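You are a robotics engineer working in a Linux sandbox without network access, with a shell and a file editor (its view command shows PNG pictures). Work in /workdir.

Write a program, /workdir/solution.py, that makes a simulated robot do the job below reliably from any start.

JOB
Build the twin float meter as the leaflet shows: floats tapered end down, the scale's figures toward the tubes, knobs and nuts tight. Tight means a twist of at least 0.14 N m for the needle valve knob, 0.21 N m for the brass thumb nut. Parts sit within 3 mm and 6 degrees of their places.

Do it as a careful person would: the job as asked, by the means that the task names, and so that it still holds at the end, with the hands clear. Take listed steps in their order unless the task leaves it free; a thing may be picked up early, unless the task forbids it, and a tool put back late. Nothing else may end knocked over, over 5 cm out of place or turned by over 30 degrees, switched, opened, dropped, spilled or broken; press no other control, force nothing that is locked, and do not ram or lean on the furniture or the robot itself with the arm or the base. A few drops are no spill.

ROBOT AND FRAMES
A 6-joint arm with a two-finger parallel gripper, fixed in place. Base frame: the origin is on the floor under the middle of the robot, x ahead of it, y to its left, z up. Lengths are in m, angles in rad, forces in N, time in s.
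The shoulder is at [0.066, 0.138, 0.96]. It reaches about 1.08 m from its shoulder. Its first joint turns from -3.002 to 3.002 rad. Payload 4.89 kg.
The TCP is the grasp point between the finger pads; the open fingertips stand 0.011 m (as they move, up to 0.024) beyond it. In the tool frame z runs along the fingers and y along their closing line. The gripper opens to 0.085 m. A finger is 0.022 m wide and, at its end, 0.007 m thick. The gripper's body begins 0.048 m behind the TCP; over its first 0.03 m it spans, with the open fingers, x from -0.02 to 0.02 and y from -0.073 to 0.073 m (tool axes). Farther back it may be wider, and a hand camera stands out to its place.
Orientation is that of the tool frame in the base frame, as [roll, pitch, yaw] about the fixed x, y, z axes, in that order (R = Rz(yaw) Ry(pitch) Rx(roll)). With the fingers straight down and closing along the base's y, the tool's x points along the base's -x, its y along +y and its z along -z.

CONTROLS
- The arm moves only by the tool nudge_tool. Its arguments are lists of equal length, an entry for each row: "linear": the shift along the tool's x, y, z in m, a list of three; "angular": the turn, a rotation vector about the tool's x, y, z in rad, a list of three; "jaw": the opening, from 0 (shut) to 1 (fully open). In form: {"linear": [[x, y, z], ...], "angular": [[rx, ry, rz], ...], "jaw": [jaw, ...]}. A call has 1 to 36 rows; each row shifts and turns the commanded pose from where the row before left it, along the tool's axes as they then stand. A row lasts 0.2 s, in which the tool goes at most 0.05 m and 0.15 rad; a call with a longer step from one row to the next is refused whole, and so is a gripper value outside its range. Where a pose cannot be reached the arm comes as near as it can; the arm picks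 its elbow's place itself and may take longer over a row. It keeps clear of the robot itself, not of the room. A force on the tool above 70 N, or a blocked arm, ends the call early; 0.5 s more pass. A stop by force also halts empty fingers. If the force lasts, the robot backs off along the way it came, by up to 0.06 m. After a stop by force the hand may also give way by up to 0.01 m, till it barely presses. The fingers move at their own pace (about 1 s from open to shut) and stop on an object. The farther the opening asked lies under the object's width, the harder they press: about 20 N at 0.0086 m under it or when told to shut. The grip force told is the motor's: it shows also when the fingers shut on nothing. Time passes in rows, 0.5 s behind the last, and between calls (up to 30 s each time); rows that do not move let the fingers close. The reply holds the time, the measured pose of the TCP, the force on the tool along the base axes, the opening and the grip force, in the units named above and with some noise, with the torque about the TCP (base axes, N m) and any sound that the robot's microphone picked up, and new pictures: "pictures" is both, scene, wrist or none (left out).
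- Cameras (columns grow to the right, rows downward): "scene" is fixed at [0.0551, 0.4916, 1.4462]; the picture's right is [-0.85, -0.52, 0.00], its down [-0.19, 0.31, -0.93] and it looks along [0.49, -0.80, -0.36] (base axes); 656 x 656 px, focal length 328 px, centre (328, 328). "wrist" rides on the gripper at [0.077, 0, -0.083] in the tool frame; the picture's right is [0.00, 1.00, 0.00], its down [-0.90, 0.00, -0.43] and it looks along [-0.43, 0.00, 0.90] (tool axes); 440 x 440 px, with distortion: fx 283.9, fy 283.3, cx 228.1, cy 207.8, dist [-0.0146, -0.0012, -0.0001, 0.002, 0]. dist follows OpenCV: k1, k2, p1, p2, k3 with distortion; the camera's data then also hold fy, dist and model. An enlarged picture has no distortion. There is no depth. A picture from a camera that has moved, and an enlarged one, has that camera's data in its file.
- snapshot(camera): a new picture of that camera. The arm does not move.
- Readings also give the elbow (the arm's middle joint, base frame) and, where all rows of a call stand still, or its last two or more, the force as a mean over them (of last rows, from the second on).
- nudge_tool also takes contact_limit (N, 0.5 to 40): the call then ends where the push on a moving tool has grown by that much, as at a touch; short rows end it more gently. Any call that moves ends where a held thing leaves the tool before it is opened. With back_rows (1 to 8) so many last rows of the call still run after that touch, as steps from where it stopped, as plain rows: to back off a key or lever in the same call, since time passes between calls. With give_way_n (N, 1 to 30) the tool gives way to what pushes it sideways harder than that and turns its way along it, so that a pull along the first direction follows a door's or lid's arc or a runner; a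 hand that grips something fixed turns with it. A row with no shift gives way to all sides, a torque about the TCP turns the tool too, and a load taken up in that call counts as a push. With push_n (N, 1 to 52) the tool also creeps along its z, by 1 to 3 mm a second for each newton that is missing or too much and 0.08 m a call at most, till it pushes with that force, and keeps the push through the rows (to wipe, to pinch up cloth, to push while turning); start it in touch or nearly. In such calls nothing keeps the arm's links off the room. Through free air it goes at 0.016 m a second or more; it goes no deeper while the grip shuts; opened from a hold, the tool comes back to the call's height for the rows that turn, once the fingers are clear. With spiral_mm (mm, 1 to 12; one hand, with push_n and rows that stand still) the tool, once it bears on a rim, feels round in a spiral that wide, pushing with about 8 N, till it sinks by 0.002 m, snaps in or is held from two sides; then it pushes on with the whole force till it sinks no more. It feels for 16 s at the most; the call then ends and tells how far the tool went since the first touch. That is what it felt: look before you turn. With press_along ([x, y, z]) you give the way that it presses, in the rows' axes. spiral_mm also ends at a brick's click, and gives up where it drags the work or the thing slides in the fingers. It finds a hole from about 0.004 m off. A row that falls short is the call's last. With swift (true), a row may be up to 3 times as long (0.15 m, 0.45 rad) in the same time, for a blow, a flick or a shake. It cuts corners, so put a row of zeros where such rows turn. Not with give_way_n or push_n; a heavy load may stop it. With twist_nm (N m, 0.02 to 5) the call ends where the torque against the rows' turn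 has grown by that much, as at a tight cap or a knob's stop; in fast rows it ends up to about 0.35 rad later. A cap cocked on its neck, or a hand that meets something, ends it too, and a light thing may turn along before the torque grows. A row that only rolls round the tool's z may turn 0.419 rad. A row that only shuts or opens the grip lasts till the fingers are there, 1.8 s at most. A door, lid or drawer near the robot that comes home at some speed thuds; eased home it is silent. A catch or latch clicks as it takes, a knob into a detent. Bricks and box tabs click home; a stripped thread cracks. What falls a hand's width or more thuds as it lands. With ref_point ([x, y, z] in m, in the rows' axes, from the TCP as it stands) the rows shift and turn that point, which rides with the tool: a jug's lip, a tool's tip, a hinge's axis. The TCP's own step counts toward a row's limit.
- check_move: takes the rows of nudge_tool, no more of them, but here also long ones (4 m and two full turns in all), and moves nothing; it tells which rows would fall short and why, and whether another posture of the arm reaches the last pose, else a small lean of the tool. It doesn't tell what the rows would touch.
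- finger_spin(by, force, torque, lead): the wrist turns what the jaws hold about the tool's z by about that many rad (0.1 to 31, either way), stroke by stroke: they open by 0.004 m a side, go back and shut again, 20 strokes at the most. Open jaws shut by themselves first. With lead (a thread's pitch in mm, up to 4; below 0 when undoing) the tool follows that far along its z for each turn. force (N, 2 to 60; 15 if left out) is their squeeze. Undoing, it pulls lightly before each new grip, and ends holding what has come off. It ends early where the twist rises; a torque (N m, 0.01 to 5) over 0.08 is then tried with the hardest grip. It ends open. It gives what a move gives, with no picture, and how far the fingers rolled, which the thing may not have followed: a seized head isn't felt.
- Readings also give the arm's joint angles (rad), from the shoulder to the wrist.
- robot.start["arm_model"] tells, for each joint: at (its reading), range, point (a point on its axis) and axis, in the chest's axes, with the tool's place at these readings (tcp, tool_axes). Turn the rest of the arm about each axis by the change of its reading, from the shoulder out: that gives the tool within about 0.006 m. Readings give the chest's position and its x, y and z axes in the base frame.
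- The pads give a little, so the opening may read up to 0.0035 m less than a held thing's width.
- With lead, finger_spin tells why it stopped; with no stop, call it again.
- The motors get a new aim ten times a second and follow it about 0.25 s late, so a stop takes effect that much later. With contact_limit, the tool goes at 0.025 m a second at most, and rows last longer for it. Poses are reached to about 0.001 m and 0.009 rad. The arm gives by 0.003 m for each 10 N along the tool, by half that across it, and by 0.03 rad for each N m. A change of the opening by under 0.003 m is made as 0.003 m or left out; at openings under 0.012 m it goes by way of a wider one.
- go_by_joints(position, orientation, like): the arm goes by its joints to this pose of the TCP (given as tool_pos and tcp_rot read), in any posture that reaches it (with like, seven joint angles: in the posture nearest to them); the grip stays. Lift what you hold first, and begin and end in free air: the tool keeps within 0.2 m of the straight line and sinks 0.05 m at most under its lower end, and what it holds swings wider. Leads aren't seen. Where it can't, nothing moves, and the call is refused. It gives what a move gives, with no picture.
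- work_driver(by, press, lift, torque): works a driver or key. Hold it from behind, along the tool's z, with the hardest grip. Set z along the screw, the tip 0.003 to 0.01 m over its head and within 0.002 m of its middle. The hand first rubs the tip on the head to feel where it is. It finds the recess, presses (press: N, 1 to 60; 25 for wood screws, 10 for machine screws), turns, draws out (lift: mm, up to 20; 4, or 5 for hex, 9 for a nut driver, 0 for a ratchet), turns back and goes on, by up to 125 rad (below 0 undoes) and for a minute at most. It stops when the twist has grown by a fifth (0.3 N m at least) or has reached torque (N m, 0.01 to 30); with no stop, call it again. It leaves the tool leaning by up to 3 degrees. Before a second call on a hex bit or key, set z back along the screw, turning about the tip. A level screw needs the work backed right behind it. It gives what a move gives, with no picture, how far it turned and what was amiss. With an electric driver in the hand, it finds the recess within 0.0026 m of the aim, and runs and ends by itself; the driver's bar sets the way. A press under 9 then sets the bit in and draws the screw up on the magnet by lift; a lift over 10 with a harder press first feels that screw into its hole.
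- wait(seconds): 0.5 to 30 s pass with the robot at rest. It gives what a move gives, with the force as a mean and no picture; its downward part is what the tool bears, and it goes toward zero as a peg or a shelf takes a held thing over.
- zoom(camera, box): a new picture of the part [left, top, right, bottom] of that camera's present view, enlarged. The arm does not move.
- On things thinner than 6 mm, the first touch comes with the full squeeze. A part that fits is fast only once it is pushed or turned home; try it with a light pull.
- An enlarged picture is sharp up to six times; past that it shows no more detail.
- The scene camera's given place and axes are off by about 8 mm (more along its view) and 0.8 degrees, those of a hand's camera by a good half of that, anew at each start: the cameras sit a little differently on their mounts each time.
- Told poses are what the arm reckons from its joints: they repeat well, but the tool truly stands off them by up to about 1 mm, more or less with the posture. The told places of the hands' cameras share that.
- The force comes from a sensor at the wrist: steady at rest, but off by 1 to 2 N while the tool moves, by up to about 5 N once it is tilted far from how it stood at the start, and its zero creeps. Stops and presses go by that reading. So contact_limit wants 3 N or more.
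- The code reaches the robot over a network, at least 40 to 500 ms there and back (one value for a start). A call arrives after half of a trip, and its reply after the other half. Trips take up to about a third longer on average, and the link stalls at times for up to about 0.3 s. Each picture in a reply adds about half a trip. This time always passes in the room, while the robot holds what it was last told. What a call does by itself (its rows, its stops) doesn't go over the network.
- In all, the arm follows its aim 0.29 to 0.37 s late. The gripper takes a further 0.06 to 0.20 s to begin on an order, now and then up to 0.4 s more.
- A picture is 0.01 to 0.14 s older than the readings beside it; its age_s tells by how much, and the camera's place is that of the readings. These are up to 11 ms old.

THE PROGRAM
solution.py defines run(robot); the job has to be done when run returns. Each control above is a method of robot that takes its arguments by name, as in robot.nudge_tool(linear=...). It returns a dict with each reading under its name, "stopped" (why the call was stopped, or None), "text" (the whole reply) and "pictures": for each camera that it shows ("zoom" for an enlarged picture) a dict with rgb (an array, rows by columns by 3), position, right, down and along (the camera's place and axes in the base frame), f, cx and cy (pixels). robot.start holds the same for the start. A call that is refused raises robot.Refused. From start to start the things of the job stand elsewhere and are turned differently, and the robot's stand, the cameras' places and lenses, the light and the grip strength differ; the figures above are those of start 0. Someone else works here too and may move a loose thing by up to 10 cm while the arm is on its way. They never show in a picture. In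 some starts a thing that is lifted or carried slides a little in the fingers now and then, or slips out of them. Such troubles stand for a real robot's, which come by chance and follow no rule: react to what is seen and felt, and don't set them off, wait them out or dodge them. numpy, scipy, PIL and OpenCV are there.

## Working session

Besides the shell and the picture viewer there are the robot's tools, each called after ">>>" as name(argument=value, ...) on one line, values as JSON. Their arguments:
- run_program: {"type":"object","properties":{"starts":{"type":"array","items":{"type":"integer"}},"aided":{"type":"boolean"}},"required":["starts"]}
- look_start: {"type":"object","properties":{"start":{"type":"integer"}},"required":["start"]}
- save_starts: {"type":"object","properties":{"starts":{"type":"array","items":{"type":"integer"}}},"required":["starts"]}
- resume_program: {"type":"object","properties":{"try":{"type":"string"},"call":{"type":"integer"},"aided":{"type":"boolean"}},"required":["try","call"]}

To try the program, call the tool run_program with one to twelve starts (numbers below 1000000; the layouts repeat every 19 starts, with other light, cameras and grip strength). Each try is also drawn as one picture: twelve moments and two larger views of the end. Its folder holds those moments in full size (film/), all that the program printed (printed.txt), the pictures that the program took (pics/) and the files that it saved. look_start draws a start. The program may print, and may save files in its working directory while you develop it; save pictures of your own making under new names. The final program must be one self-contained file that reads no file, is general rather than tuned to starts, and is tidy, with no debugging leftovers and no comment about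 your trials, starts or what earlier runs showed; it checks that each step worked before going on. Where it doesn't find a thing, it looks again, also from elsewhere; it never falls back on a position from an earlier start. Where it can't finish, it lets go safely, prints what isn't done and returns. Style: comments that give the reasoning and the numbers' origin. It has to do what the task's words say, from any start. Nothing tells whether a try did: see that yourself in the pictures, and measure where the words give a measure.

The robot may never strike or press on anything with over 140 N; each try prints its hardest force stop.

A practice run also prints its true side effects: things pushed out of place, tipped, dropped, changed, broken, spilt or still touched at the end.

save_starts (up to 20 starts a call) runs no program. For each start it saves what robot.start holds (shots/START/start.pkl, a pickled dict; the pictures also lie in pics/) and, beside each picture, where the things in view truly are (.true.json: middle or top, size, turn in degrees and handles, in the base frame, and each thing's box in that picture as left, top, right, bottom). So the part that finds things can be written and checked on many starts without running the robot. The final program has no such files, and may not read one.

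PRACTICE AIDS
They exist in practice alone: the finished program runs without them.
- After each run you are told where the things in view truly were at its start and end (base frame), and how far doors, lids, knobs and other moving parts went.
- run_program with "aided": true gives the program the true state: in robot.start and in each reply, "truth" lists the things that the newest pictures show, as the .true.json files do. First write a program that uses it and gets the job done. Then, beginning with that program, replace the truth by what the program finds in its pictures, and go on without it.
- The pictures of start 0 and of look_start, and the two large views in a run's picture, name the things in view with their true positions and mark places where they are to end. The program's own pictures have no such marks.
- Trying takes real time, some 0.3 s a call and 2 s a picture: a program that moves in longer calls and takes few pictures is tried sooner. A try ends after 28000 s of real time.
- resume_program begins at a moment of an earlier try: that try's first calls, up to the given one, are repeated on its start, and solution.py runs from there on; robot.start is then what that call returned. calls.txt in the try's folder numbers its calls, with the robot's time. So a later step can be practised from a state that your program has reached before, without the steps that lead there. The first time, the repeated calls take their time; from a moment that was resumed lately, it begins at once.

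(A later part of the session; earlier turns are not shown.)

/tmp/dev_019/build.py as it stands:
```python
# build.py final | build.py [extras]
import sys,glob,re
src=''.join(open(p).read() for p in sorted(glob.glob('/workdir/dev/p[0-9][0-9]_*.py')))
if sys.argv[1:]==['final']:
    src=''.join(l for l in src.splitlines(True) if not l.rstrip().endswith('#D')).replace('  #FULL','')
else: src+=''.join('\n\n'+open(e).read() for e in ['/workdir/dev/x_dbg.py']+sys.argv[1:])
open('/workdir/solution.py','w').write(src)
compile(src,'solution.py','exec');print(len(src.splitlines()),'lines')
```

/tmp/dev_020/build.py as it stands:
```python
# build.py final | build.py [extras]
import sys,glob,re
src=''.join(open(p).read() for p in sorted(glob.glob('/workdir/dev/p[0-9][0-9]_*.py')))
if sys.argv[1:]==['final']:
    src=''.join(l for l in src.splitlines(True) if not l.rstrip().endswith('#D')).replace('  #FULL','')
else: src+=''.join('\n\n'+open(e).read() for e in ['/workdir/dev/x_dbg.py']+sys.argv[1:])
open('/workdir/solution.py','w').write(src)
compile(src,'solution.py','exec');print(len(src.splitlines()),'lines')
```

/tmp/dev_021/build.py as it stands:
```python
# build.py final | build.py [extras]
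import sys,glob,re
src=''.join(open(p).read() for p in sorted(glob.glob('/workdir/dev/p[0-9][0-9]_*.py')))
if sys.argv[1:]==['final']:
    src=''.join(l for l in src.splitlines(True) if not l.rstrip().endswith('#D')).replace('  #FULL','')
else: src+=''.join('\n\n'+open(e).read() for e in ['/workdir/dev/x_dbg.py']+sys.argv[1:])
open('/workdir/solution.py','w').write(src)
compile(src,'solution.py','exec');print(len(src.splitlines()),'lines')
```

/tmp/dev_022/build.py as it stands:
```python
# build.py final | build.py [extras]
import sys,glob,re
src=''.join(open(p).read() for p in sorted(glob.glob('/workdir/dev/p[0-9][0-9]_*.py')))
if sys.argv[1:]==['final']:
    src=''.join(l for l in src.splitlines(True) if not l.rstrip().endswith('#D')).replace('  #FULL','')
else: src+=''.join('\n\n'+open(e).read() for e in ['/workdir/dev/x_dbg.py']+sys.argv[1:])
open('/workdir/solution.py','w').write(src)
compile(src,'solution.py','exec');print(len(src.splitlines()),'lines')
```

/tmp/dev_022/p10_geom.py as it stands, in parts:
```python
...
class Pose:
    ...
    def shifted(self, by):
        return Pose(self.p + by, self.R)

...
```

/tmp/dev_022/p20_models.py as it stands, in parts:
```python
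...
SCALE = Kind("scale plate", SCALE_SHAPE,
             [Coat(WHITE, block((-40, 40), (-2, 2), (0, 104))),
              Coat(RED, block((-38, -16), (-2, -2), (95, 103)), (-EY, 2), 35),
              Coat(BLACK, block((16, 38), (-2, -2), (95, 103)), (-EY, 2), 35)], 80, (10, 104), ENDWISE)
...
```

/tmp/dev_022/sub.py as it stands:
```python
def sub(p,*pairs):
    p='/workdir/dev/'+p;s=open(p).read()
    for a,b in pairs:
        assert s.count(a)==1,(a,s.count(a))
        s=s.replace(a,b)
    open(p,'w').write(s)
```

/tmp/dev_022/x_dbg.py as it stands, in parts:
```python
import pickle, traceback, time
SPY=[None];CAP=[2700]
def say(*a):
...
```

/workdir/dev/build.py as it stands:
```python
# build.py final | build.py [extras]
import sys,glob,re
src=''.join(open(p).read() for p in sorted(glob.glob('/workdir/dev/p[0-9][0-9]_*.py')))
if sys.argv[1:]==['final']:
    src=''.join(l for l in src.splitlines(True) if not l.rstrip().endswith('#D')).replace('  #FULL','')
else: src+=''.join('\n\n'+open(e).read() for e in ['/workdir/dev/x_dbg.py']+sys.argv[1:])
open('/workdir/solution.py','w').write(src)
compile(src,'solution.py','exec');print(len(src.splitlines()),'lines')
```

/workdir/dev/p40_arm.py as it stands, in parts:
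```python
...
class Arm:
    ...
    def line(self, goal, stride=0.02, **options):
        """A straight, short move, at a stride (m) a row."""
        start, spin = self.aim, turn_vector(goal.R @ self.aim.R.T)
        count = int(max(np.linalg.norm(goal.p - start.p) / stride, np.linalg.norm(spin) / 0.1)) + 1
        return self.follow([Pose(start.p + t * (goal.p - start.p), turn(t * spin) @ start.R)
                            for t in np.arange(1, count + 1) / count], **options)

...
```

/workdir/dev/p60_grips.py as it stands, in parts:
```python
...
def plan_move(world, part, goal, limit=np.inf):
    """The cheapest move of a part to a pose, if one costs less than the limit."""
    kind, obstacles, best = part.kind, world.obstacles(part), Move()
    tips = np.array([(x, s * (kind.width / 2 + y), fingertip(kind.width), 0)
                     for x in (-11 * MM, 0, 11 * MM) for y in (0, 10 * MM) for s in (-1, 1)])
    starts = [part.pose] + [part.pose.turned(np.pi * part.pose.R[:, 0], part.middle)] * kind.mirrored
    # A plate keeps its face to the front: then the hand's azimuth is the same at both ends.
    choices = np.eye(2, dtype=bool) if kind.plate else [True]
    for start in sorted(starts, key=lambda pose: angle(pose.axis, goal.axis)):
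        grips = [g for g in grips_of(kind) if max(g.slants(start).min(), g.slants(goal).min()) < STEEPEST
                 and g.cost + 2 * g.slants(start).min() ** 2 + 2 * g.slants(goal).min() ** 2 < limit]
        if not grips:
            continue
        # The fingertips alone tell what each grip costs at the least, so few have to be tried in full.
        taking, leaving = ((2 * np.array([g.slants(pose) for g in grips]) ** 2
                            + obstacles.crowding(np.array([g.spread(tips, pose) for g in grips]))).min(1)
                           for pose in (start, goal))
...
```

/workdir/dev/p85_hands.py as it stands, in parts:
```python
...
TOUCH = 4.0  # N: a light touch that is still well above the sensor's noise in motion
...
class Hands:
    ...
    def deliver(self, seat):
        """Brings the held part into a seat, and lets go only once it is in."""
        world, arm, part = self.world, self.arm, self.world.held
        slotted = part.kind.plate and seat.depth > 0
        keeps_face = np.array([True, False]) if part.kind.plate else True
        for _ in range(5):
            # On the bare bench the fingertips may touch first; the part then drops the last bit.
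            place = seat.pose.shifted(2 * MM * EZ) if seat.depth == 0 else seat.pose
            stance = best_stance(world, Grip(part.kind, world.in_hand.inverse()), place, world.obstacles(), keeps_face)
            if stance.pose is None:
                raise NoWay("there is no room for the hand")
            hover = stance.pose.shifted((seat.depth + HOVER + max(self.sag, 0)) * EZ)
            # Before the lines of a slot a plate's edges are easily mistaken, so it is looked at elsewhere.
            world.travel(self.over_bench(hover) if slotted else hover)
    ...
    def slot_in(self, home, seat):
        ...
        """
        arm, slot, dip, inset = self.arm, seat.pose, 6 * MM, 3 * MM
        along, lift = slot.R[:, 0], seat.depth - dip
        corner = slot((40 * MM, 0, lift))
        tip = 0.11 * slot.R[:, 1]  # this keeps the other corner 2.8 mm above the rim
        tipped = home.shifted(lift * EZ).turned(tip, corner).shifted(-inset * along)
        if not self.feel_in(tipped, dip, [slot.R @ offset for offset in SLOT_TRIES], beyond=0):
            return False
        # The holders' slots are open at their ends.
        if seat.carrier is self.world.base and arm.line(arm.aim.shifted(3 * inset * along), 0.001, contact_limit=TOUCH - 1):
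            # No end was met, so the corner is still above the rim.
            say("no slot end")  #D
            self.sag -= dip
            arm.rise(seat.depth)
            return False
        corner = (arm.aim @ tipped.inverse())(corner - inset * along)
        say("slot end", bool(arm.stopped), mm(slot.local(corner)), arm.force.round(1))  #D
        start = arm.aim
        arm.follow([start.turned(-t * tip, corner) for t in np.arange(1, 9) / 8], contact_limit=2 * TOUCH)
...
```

```bash
cd /workdir && cat > /tmp/e.py <<'EOF'
exec(open('/workdir/dev/sub.py').read())
sub('p85_hands.py',
('''        # The holders' slots are open at their ends.
        if seat.carrier is self.world.base and arm.line(arm.aim.shifted(3 * inset * along), 0.001, contact_limit=TOUCH - 1):
''','''        if seat.carrier is not self.world.base:
            # A holder's slot has play enough along its length.
            arm.line(arm.aim.shifted(inset * along), 0.001)
        elif arm.line(arm.aim.shifted(3 * inset * along), 0.001, contact_limit=TOUCH - 1):
'''),
('''        keeps_face = np.array([True, False]) if part.kind.plate else True
''','''        keeps_face = np.array([True, False]) if part.kind is SCALE else True
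'''))
sub('p60_grips.py',
('''    # A plate keeps its face to the front: then the hand's azimuth is the same at both ends.
    choices = np.eye(2, dtype=bool) if kind.plate else [True]
''','''    # The scale keeps its face to the front: then the hand's azimuth is the same at both ends.
    choices = np.eye(2, dtype=bool) if kind is SCALE else [True]
'''))
sub('x_dbg.py',('CAP=[2700]','CAP=[3600]'))
EOF
python3 /tmp/e.py; cat dev/p10_geom.py dev/p75_fixtures.py
```

```text
import contextlib
import functools
import itertools

import cv2
import numpy as np
from scipy.optimize import least_squares, linprog
from scipy.spatial.transform import Rotation

MM = 0.001
EX, EY, EZ = np.eye(3)


# ------------------------------------------------------------------ geometry

def unit(v):
    v = np.asarray(v, float)
    return v / np.maximum(np.linalg.norm(v, axis=-1, keepdims=True), 1e-12)


def turn(vector):
    """The rotation matrix of a rotation vector."""
    return cv2.Rodrigues(np.asarray(vector, float))[0]


def turn_vector(R):
    return Rotation.from_matrix(R).as_rotvec()


def swing(a, b):
    """The rotation vector of the shortest turn that takes direction a to b."""
    axis = np.cross(a, b)
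    if np.linalg.norm(axis) < 1e-9:
        axis = np.cross(a, EX if abs(a[0]) < 0.9 else EY)
    return unit(axis) * angle(a, b)


def angle(a, b):
    return float(np.arctan2(np.linalg.norm(np.cross(a, b)), np.dot(a, b)))


def heading(azimuth):
    return np.array([np.cos(azimuth), np.sin(azimuth), 0.0])


def wrap(a):
    return (a + np.pi) % (2 * np.pi) - np.pi


class Pose:
    """A rigid placement: pose(points) takes points from its own frame to the outer one."""

    def __init__(self, p=(0, 0, 0), R=None):
        self.p = np.array(p, float)
        self.R = np.eye(3) if R is None else np.array(R, float)

    def __call__(self, points):
        return np.asarray(points, float) @ self.R.T + self.p

    def __matmul__(self, other):
        return Pose(self(other.p), self.R @ other.R)

    def local(self, points):
        return (np.asarray(points, float) - self.p) @ self.R

    def inverse(self):
        return Pose(-self.p @ self.R, self.R.T)

    def shifted(self, by):
        return Pose(self.p + by, self.R)

    def turned(self, vector, about):
        R = turn(vector)
        return Pose(about + R @ (self.p - about), R @ self.R)

    @property
    def axis(self):
        return self.R[:, 2]

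    @property
    def yaw(self):
        return float(np.arctan2(self.R[1, 0], self.R[0, 0]))


def level_pose(p, yaw=0.0):
    return Pose(p, turn(yaw * EZ))


# -------------------------------------------------------------------- shapes
# A shape tells the signed distance of points to its surface (for clearances and for what hides
# what) and its contour as seen from an eye (for fitting it to pictures). Sizes are given in mm.

STEP_EDGE, DARK_LINE = 0, 1


class Contour:
    """Points on visible edges, with the edges' directions and their kind."""

    def __init__(self, points, tangents, kinds=STEP_EDGE):
        self.points = np.asarray(points, float).reshape(-1, 3)
        self.tangents = np.broadcast_to(tangents, self.points.shape)
        self.kinds = np.broadcast_to(kinds, len(self.points))

    def __getitem__(self, keep):
        return Contour(self.points[keep], self.tangents[keep], self.kinds[keep])

    def placed(self, pose):
        return Contour(pose(self.points), self.tangents @ pose.R.T, self.kinds)

    @staticmethod
    def join(pieces):
        return Contour(*(np.concatenate([getattr(c, name) for c in pieces])
                         for name in ("points", "tangents", "kinds")))


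def segment(a, b, count):
    a, b = np.array(a, float), np.array(b, float)
    return Contour((a + np.outer((np.arange(count) + 0.5) / count, b - a)) * MM, unit(b - a))


def circle(x, y, z, radius, count=36, kind=STEP_EDGE):
    t = (np.arange(count) + 0.5) * 2 * np.pi / count
    c, s, o = np.cos(t), np.sin(t), np.zeros(count)
    return Contour((np.c_[c, s, o] * radius + [x, y, z]) * MM, np.c_[-s, c, o], kind)


def rectangle(x, y, z, half_x, half_y, counts, corner=2.0):
    """A level rectangle's sides, without its rounded corners."""
    sides = []
    for s in (-1, 1):
        sides.append(segment((x - half_x + corner, y + s * half_y, z),
                             (x + half_x - corner, y + s * half_y, z), counts[0]))
        sides.append(segment((x + s * half_x, y - half_y + corner, z),
                             (x + s * half_x, y + half_y - corner, z), counts[1]))
    return Contour.join(sides)


def flanks(eye, x, y, low, high, count):
    """The two outline edges of an upright cone frustum; low and high are (radius, height)."""
    towards = np.arctan2(eye[1] / MM - y, eye[0] / MM - x)
    reach = max(np.hypot(eye[0] / MM - x, eye[1] / MM - y), 1e-6)
    slope = (high[0] - low[0]) / (high[1] - low[1])
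    spread = np.arccos(np.clip((low[0] + slope * (eye[2] / MM - low[1])) / reach, -1, 1))
    return Contour.join([segment(heading(a) * low[0] + [x, y, low[1]],
                                 heading(a) * high[0] + [x, y, high[1]], count)
                         for a in (towards - spread, towards + spread)])


class Box:
    def __init__(self, xs, ys, zs):
        self.low, self.high = np.array([xs, ys, zs], float).T * MM

    def distance(self, points):
        out = np.maximum(self.low - points, points - self.high)
        return np.linalg.norm(np.maximum(out, 0), axis=-1) + np.minimum(out.max(-1), 0)


class Tent:
    """A roof on the ground: its ridge runs along x, `front` behind the edge at y = 0."""

    def __init__(self, half, front, back, height):
        self.low, self.high = np.array([[-half, 0, 0], [half, back, height]]) * MM
        self.corners = np.array([(s * half, y, z) for s in (-1, 1) for y, z in ((0, 0), (front, height), (back, 0))]) * MM
        self.normals = unit([(1, 0, 0), (-1, 0, 0), (0, -height, front), (0, height, back - front)])
        self.offsets = (self.corners @ self.normals.T).max(0)

    def distance(self, points):
        return (points @ self.normals.T - self.offsets).max(-1)


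def box_corners(solid):
    """The corners of the box round a solid or a shape."""
    return np.array(list(itertools.product(*zip(solid.low, solid.high))))


class Post:
    """An upright solid cylinder."""

    def __init__(self, x, y, radius, zs):
        self.middle, self.radius = np.array([x, y]) * MM, radius * MM
        self.low = np.array([x - radius, y - radius, zs[0]]) * MM
        self.high = np.array([x + radius, y + radius, zs[1]]) * MM

    def distance(self, points):
        side = np.hypot(points[..., 0] - self.middle[0], points[..., 1] - self.middle[1]) - self.radius
        end = np.maximum(self.low[2] - points[..., 2], points[..., 2] - self.high[2])
        return np.hypot(np.maximum(side, 0), np.maximum(end, 0)) + np.minimum(np.maximum(side, end), 0)


def blocked(points, eye, solid, pose=None, skin=0.15 * MM):
    """Which of the points are hidden from the eye by the solid, which stands at the pose."""
    if pose is not None:
        points, eye = pose.local(points), pose.local(eye)
    ray = eye - points
    length = np.linalg.norm(ray, axis=1)
    ray = ray / length[:, None]
    with np.errstate(divide="ignore", invalid="ignore"):
        a, b = (solid.low - MM - points) / ray, (solid.high + MM - points) / ray
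    enter = np.maximum(np.nanmax(np.minimum(a, b), 1), 0.4 * MM)
    leave = np.minimum(np.nanmin(np.maximum(a, b), 1), length)
    hidden = np.zeros(len(points), bool)
    near = np.flatnonzero(enter < leave)
    if len(near):
        # The steps are closest where the ray sets out, since a point's own body hides it there.
        t = enter[near, None] + (leave - enter)[near, None] * np.linspace(0, 1, 22) ** 1.5
        hidden[near] = (solid.distance(points[near, None] + t[..., None] * ray[near, None]) < -skin).any(1)
    return hidden


class Shape:
    """A thing made of simple solids, all opaque unless told otherwise, with the edges by which it is recognised."""

    def __init__(self, solids, edges, posts=(), opaque=None):
        self.solids, self.fixed_edges, self.posts = solids, edges, posts
        self.opaque = solids if opaque is None else opaque
        self.low = np.min([s.low for s in solids], 0)
        self.high = np.max([s.high for s in solids], 0)
        self.middle = (self.low + self.high) / 2
        self.size = float(np.linalg.norm(self.high - self.low))

    def all_edges(self, eye):
        return Contour.join(self.fixed_edges + [flanks(eye, *post) for post in self.posts])

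    def contour(self, eye):
        edges = self.all_edges(eye)
        hidden = np.zeros(len(edges.points), bool)
        for solid in self.opaque:
            hidden |= blocked(edges.points, eye, solid)
        return edges[~hidden]


class Lathe:
    """A solid of revolution about z; its profile lists (radius, height) round the material."""
    CELL, MARGIN = 0.1, 3.0

    def __init__(self, profile):
        profile = np.array(profile, float)
        radius, height = profile.max(0)
        self.low = np.array([-radius, -radius, 0]) * MM
        self.high = np.array([radius, radius, height]) * MM
        # The distances are tabled over a section through the whole body, then halved at the axis.
        columns, rows = int((radius + self.MARGIN) / self.CELL), int((height + 2 * self.MARGIN) / self.CELL)
        section = np.zeros((rows, 2 * columns + 1), np.uint8)
        for side in (-1, 1):
            outline = np.c_[columns + side * profile[:, 0] / self.CELL, (profile[:, 1] + self.MARGIN) / self.CELL]
            cv2.fillPoly(section, [np.round(outline).astype(np.int32)], 1)
        outside, inside = (cv2.distanceTransform(m, cv2.DIST_L2, 5) for m in (1 - section, section))
        self.table = ((outside - np.maximum(inside - 1, 0)) * self.CELL * MM)[:, columns:]

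    def distance(self, points):
        r = np.hypot(points[..., 0], points[..., 1]) / (self.CELL * MM)
        z = (points[..., 2] / MM + self.MARGIN) / self.CELL
        column, row = np.minimum(r, self.table.shape[1] - 1), np.clip(z, 0, self.table.shape[0] - 1)
        beyond = np.hypot(r - column, z - row) * self.CELL * MM
        return self.table[np.rint(row).astype(int), np.rint(column).astype(int)] + beyond


def turned_shape(profile, marks=()):
    """A turned part. Its profile starts on the axis and runs out, up and back in."""
    edges = [circle(0, 0, z, r, int(14 + 2 * r)) for r, z in profile if r > 0]
    posts = [(0, 0, low, high, int(np.clip((high[1] - low[1]) / 1.5, 1, 16)))
             for low, high in zip(profile, profile[1:]) if high[1] - low[1] > 1.4]
    return Shape([Lathe(profile)], edges + list(marks), posts)


# ------------------------------------------------------ the bench's fixtures

def bench_blue(rgb):
    red, green, blue = np.moveaxis(rgb + 1.0, -1, 0)
    return (blue > 1.22 * red) & (green > 1.1 * red) & (blue > 40)


def lightness(view, dark):
    """From 0 for pixels that are coloured or darker than a share of white, to 1 for white ones."""
    least = view.rgb.min(2)
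    return np.clip((least / np.percentile(least, 95) - dark) / (0.85 - dark), 0, 1)


def bench_outline(views):
    """The corners of the blue bench top, as far as the views show it."""
    plan = Plan((0, 0), 1.3, 5 * MM)
    blue = np.max([plan.draw(view, bench_blue(view.rgb), BENCH_HEIGHT) for view in views], 0) > 0.5
    count, labels, stats, _ = cv2.connectedComponentsWithStats(blue.astype(np.uint8))
    if count < 2:
        raise Trouble("the bench isn't in the pictures")
    return cv2.convexHull(plan.places[labels == 1 + stats[1:, cv2.CC_STAT_AREA].argmax()].astype(np.float32))


def find_bench(picture):
    """The bench's frame from the scene camera: in its middle, with y away from the robot."""
    middle, (wide, deep), degrees = cv2.minAreaRect(bench_outline([View(picture, Mount())]))
    back = np.radians(degrees + 90 * (wide > deep))
    back += np.pi * (heading(back)[:2] @ middle < 0)
    return level_pose((*middle, BENCH_HEIGHT), back - np.pi / 2)


# Seen from above: the base is a light block with two dark slots on a dark plate, a tray a light
# square on the dark bench, and the leaflet's foot a light bar with the bench before it.
BASE_PATTERN = [(-80, 80, -68, 58, -1), (-66, 66, -60, 44, 1)] + [
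    (-40, 40, y - 2.5, y + 2.5, -3) for y in (FRONT_SLOT, BACK_SLOT)]
TRAY_PATTERN = [(-145, 145, -150, 150, -1), (-125, 125, -130, 130, 1), (-105, 105, -110, 110, 0)]
LEAFLET_PATTERN = [(-235, 235, -20, 25, -1), (-210, 210, 0, 25, 1)]
LEVEL = (0, 0, 1e3, 1e5, 1e5, 0)  # the stiffness for a thing that stands on a known floor


def match_pattern(view, light, pattern, height, near, reach, turn_reach):
    """The pose within reach (m, rad) of another at which a pattern fits a picture best."""
    size = np.abs([r[:4] for r in pattern]).max() * MM
    plan = Plan(near.p, reach + 1.2 * size, (reach + size) / 100)
    yaws = near.yaw + np.arange(-turn_reach, turn_reach + 0.01, plan.cell / size)
    _, x, y, yaw = plan.find(plan.draw(view, light, BENCH_HEIGHT + height * MM, 0.3), pattern, yaws)
    return level_pose((x, y, BENCH_HEIGHT), yaw)


def spot_base(view, near, reach, turn_reach, others=()):
    """The base's fit to one picture. Its height is left free, as the camera may be off its told place."""
    pose = match_pattern(view, lightness(view, 0), BASE_PATTERN, BLOCK_TOP, near, reach, turn_reach)
    rough = Fit([view], BASE, pose, (5, 4, 4, 3, 3, 2), (0, 0, 0.2, 100, 100, 0), others)
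    return Fit([view], BASE, rough.pose, (2, 2, 1.5, 1.5, 1, 1, 1), others=others)


def calibrate(mount, fits):
    """Finds the camera's error on its mount that makes all fits of the base agree; gives the base's pose."""
    seen = []
    for fit in fits:
        points = seen_contour(fit.views[0], BASE, fit.pose).points
        seen.append((fit.views[0], fit.pose.local(points), fit.views[0].project(points)))

    def misses(x):
        mount.error = Pose(x[:3], turn(x[3:6]))
        base = level_pose((x[6], x[7], BENCH_HEIGHT), x[8])
        return np.concatenate([(view.project(base(points)) - pixels).ravel() for view, points, pixels in seen])

    best = least_squares(misses, np.r_[np.zeros(6), fits[0].pose.p[:2], fits[0].pose.yaw], x_scale=0.01).x
    misses(best)
    return level_pose((best[6], best[7], BENCH_HEIGHT), best[8])


def spot_leaflet(view, base):
    return match_pattern(view, lightness(view, 0.5), LEAFLET_PATTERN, 0, base @ Pose((0, 0.15, 0)), 0.15, 0.3)


def spot_trays(overview, views, base):
    """The trays to both sides of the base; their holders tell which is which."""
    fits = []
    for side in (-1, 1):
        pose = match_pattern(overview, lightness(overview, 0.3), TRAY_PATTERN, TRAY_RIM,
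                             base @ Pose((side * 0.27, -0.05, 0)), 0.1, 0.6)
        near = [view for view in views if view.shows(pose(box_corners(TUBE_TRAY))).any()]
        fits.append([Fit(near, shape, pose, (8, 6, 4, 3, 2, 1.5, 1.5), LEVEL) for shape in (TUBE_TRAY, FRAME_TRAY)])
    (left_tube, left_frame), (right_tube, right_frame) = fits
    return max((left_tube, right_frame), (right_tube, left_frame), key=lambda pair: pair[0].support + pair[1].support)


def balance(mount, views, trays):
    """Sets the camera's gains and vividness so that the trays and the bench take on their true colours."""
    floor = np.array(list(itertools.product(range(-110, 111, 10), range(-110, 111, 10), [TRAY_FLOOR]))) * MM
    floors = np.concatenate([tray.pose(floor) for tray in trays])
    # Parts cover only a small share of both, so the medians are theirs.
    beige = np.concatenate([view.sample(view.rgb, view.project(floors)[None])[0, view.shows(floors)] for view in views])
    blue = np.concatenate([view.rgb[bench_blue(view.rgb)][::9] for view in views])
    seen, true = np.log([np.median(beige, 0), np.median(blue, 0)]), np.log(FURNITURE)
    seen_tint, true_tint = (colours - colours.mean(1, keepdims=True) for colours in (seen, true))
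    mount.vividness = np.linalg.norm(true_tint[0] - true_tint[1]) / np.linalg.norm(seen_tint[0] - seen_tint[1])
    mount.gain = np.exp(true.mean() - seen.mean() + (true_tint / mount.vividness - seen_tint).mean(0))
```

```bash
cd /workdir && for s in 1010 1012; do awk '/nut/&&/=====/{n++} n==2' runs/023_start$s/log.txt | grep -E "stroke|TIGHT|window|BEARS" | tail -n 58 | awk '{ if ($3=="stroke") printf "%s:%s ", $4,$6; else printf "\n%s\n", $0}'; echo; done
```

```text
  1491  528 window -1.2 1.2
0.38:-0.01 0.5:-0.02 0.88:-0.02 1.65:-0.02 2.41:-0.03 3.17:-0.01 3.94:-0.02 4.7:-0.04 5.47:-0.04 5.7:-0.06 
  1593  548 window -1.2 1.2
5.73:0.02 5.76:0.02 5.8:0.04 5.82:0.01 5.85:0.0 5.88:0.01 5.92:0.03 5.95:0.03 5.97:0.03 6.0:0.04 6.03:0.05 6.05:0.09 6.06:0.09 6.07:0.14 
  1627  569 window -1.2 1.2
5.73:0.06 5.75:0.08 5.76:0.07 5.78:0.08 5.79:0.08 5.81:0.1 
  1649  582 window -1.2 1.2
6.1:0.31 
  1656  586 TIGHT brass thumb nut 0.31

  1663  590 window -1.2 1.2
5.84:0.19 5.87:0.25 5.89:0.24 5.91:0.19 5.94:0.38 
  1676  598 TIGHT brass thumb nut 0.38

  1684  602 window -1.2 1.2
6.13:0.42 
  1691  606 TIGHT brass thumb nut 0.42

5.76:-0.01 5.8:0.0 5.83:0.0 5.86:0.01 5.89:0.0 5.92:0.03 5.95:0.02 5.98:0.03 6.01:0.06 6.03:0.06 6.05:0.08 6.06:0.11 
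  1463  551 window -1.2 1.2
5.73:0.01 5.76:0.04 5.79:0.05 5.81:0.06 5.83:-0.02 5.86:0.06 5.88:0.12 
  1487  565 window -1.2 1.2
6.09:0.18 6.13:0.11 6.16:0.04 6.19:0.25 6.21:0.14 6.24:0.05 6.27:0.26 6.28:0.2 6.32:0.08 6.35:0.13 
  1505  578 TIGHT brass thumb nut 0.26
7.49:-0.01 
  1527  583 BEARS True
8.26:-0.07 
  1545  588 window -1.2 1.2
5.91:0.2 5.95:0.25 5.96:0.22 5.99:0.07 6.02:0.02 6.05:0.12 6.08:0.08 6.12:0.16 
  1560  599 TIGHT brass thumb nut 0.25
7.26:0.19 
  1582  604 BEARS True
8.03:0.15 
  1599  609 window -1.2 1.2
8.29:0.02 8.32:0.26 8.34:0.22 8.36:0.08 8.39:0.04 8.43:0.18 8.46:0.05 8.49:0.27 
  1614  620 TIGHT brass thumb nut 0.27
```

```bash
cd /workdir && cat > dev/lint.py <<'EOF'
import ast,builtins,sys,re
src=open('/workdir/solution.py').read();tree=ast.parse(src)
defined=set(dir(builtins));used={}
for n in ast.walk(tree):
    if isinstance(n,(ast.FunctionDef,ast.ClassDef)): defined.add(n.name)
    elif isinstance(n,ast.arg): defined.add(n.arg)
    elif isinstance(n,ast.alias): defined.add((n.asname or n.name))
    elif isinstance(n,ast.ExceptHandler) and n.name: defined.add(n.name)
    elif isinstance(n,ast.Name):
        if isinstance(n.ctx,ast.Load): used[n.id]=used.get(n.id,0)+1
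        else: defined.add(n.id)
    elif isinstance(n,ast.Attribute) and isinstance(n.ctx,ast.Load): used[n.attr]=used.get(n.attr,0)+1
print('undefined',sorted({n.id for n in ast.walk(tree) if isinstance(n,ast.Name)}-defined))
print('unused',sorted(d for d in defined-set(dir(builtins)) if d not in used and not d.startswith('__')))
print('unused attrs',sorted({n.attr for n in ast.walk(tree) if isinstance(n,ast.Attribute) and isinstance(n.ctx,ast.Store)}-set(used)))
for f in ast.walk(tree):
    if isinstance(f,ast.FunctionDef):
        st={n.id for n in ast.walk(f) if isinstance(n,ast.Name) and isinstance(n.ctx,ast.Store)}|{a.arg for a in f.args.args}
        ld={n.id for n in ast.walk(f) if isinstance(n,ast.Name) and isinstance(n.ctx,ast.Load)}
        if st-ld-{'_','self'}: print('unused local',f.name,st-ld-{'_','self'})
L=[(i+1,len(l)) for i,l in enumerate(src.splitlines()) if len(l)>120]
print(len(L),'long lines')
if len(sys.argv)>1:
    for i,n in L: print(src.splitlines()[i-1])
EOF
python3 dev/build.py final && python3 dev/lint.py v
```

```text
2624 lines
undefined []
unused ['_', 'on_plane', 'wrap']
unused attrs ['targets']
31 long lines
        self.corners = np.array([(s * half, y, z) for s in (-1, 1) for y, z in ((0, 0), (front, height), (back, 0))]) * MM
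    return Shape([Lathe([(r - 3, 0), (r, 0), (r, 100), (r - 3, 100)])], rings + [circle(0, 0, z, r, 20) for z in (0, 100)],
PANE = Paint(((49, 220), (-1, 0.28), (0.28, 2)), ((-70, 200), (-1, 2), (-1, 2), 0.5), ((215, 310), (-1, 2), (-1, 2), 0.5),
            [Coat(SILVER, hoops((1, 0), (3, 3.6), (3, 8.5))), Coat(BRASS, STEM), Coat(YELLOW, hoops((13, 17), (13, 29.5))),
             [Coat(PANE, block((-40, 40), (-2, 2), (0, 94))), Coat(BLUE, block((-40, 40), (-2, 2), (94, 104)), weight=10)],
        gone = np.r_[middle - self.first(self.shape.middle), turn_vector(self.pose.R @ self.first.R.T), self.slack.ravel()]
        self.pose, self.slack = self.pose.turned(step[3:6], middle).shifted(step[:3]), self.slack + step[6:].reshape(-1, 3)
            _, likeness, _, (column, row) = cv2.minMaxLoc(cv2.filter2D(drawn, -1, kernel, borderType=cv2.BORDER_CONSTANT))
        (shell([(face, tip - 40), (face + 28, tip - 40), (face + 35, tip - 53), knuckle, (45, -104), (0, -104), (0, -48)],
    spots += [(height * MM, s * lean) for height in (70, 50, 25) for lean in range(60, 121, 10) for s in (-1, 1)] * kind.plate
                np.linalg.norm(pose.p - other.p) < 0.02 and np.trace(pose.R.T @ other.R) > 2.8 for other in world.failed)
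        for axis, height, roll in itertools.product(axes, (low + 1.5 * MM, (low + high) / 2), (0, 0.8, -0.8, 1.6, -1.6)):
        shadows = Shadows(evidence, views, kind, finding.pose(kind.coats[-1].points).mean(0) / 2 + finding.middle / 2, height)
    return [(pose @ at_mm(s * (run - 81), 0, 0)).turned(s * np.arctan2(16, run) * pose.R[:, 1], pose((s * (run - 41) * MM, 0, 0)))
    level, tilted = ([resting(world, evidence, views, kind, pose, search) for pose in poses] for poses in (level, tilted))
        """Faces a target from the given side, or from the nearest one that the arm can get to and that has a free view."""
        changes = sorted(itertools.product(np.arange(-2.4, 2.5, 0.3), (0, -0.2, 0.2), (0, 0.04, 0.08, -0.06, 0.14, -0.12)),
        poses = (self.gaze(target, azimuth + aside, slant + flatter, distance + farther) for aside, flatter, farther in changes)
                if self.world.clearance(pose, balls, obstacles) > 20 * MM and in_sight(target, self.camera_at(pose).p, others))
        world.holders += [Seat([SCALE, GUARD], at_mm(0, y, TRAY_FLOOR), frame_tray, 16) for y in (SCALE_HOLDER, GUARD_HOLDER)]
                views += [self.eyes.zoom(camera((right, down, 0.5)), 0.25) for right in (-0.11, 0.11) for down in (-0.125, 0.085)]
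                places += [place - height * MM * EZ for place in evidence.spots(RED, plan, BENCH_HEIGHT + 2 * height * MM, on_bench, 3)]
            places += [seat.pose(kind.shape.middle) for seat in self.world.holders for kind in set(kinds) if kind in seat.kinds]
                findings = [f for f in (recognise(self.world, evidence, kind, place) for kind in kinds) if f is not None]
            before, fit = world.base.pose, spot_base(self.eyes.zoom(world.base.pose.p, 0.42), world.base.pose, 0.12, 0.8)
                       * (1.6 if solid.high[2] < 13 * MM else 1) for thing in things for solid in thing.shape.solids], 0)
SLOT_TRIES = [np.zeros(3)] + [s * y * MM * EY for y in (0.45, 0.9, 0.2, 1.35, 0.7, *np.arange(1.8, 4.6, 0.45)) for s in (1, -1)]
            lambda s: np.linalg.norm(s.pose.p - part.pose.p) > 0.03 or angle(s.pose.axis, part.pose.axis) > 0.4, stopovers))
        """Feels for the floor beside a lying plate, and rises only by what the fingertips gain in reach as they shut."""
                return Fit([view], shape, pose, (2, 2, 1.5, 1, 1, 0.8, 0.6), (1, 0.2, 8, 60, 40, 20), others, axes=tool.R)
        return self.finder.mounted_pose(views, part, [end.shifted(up * EZ) for up in np.arange(0, way + 3 * MM, 5 * MM)])
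```

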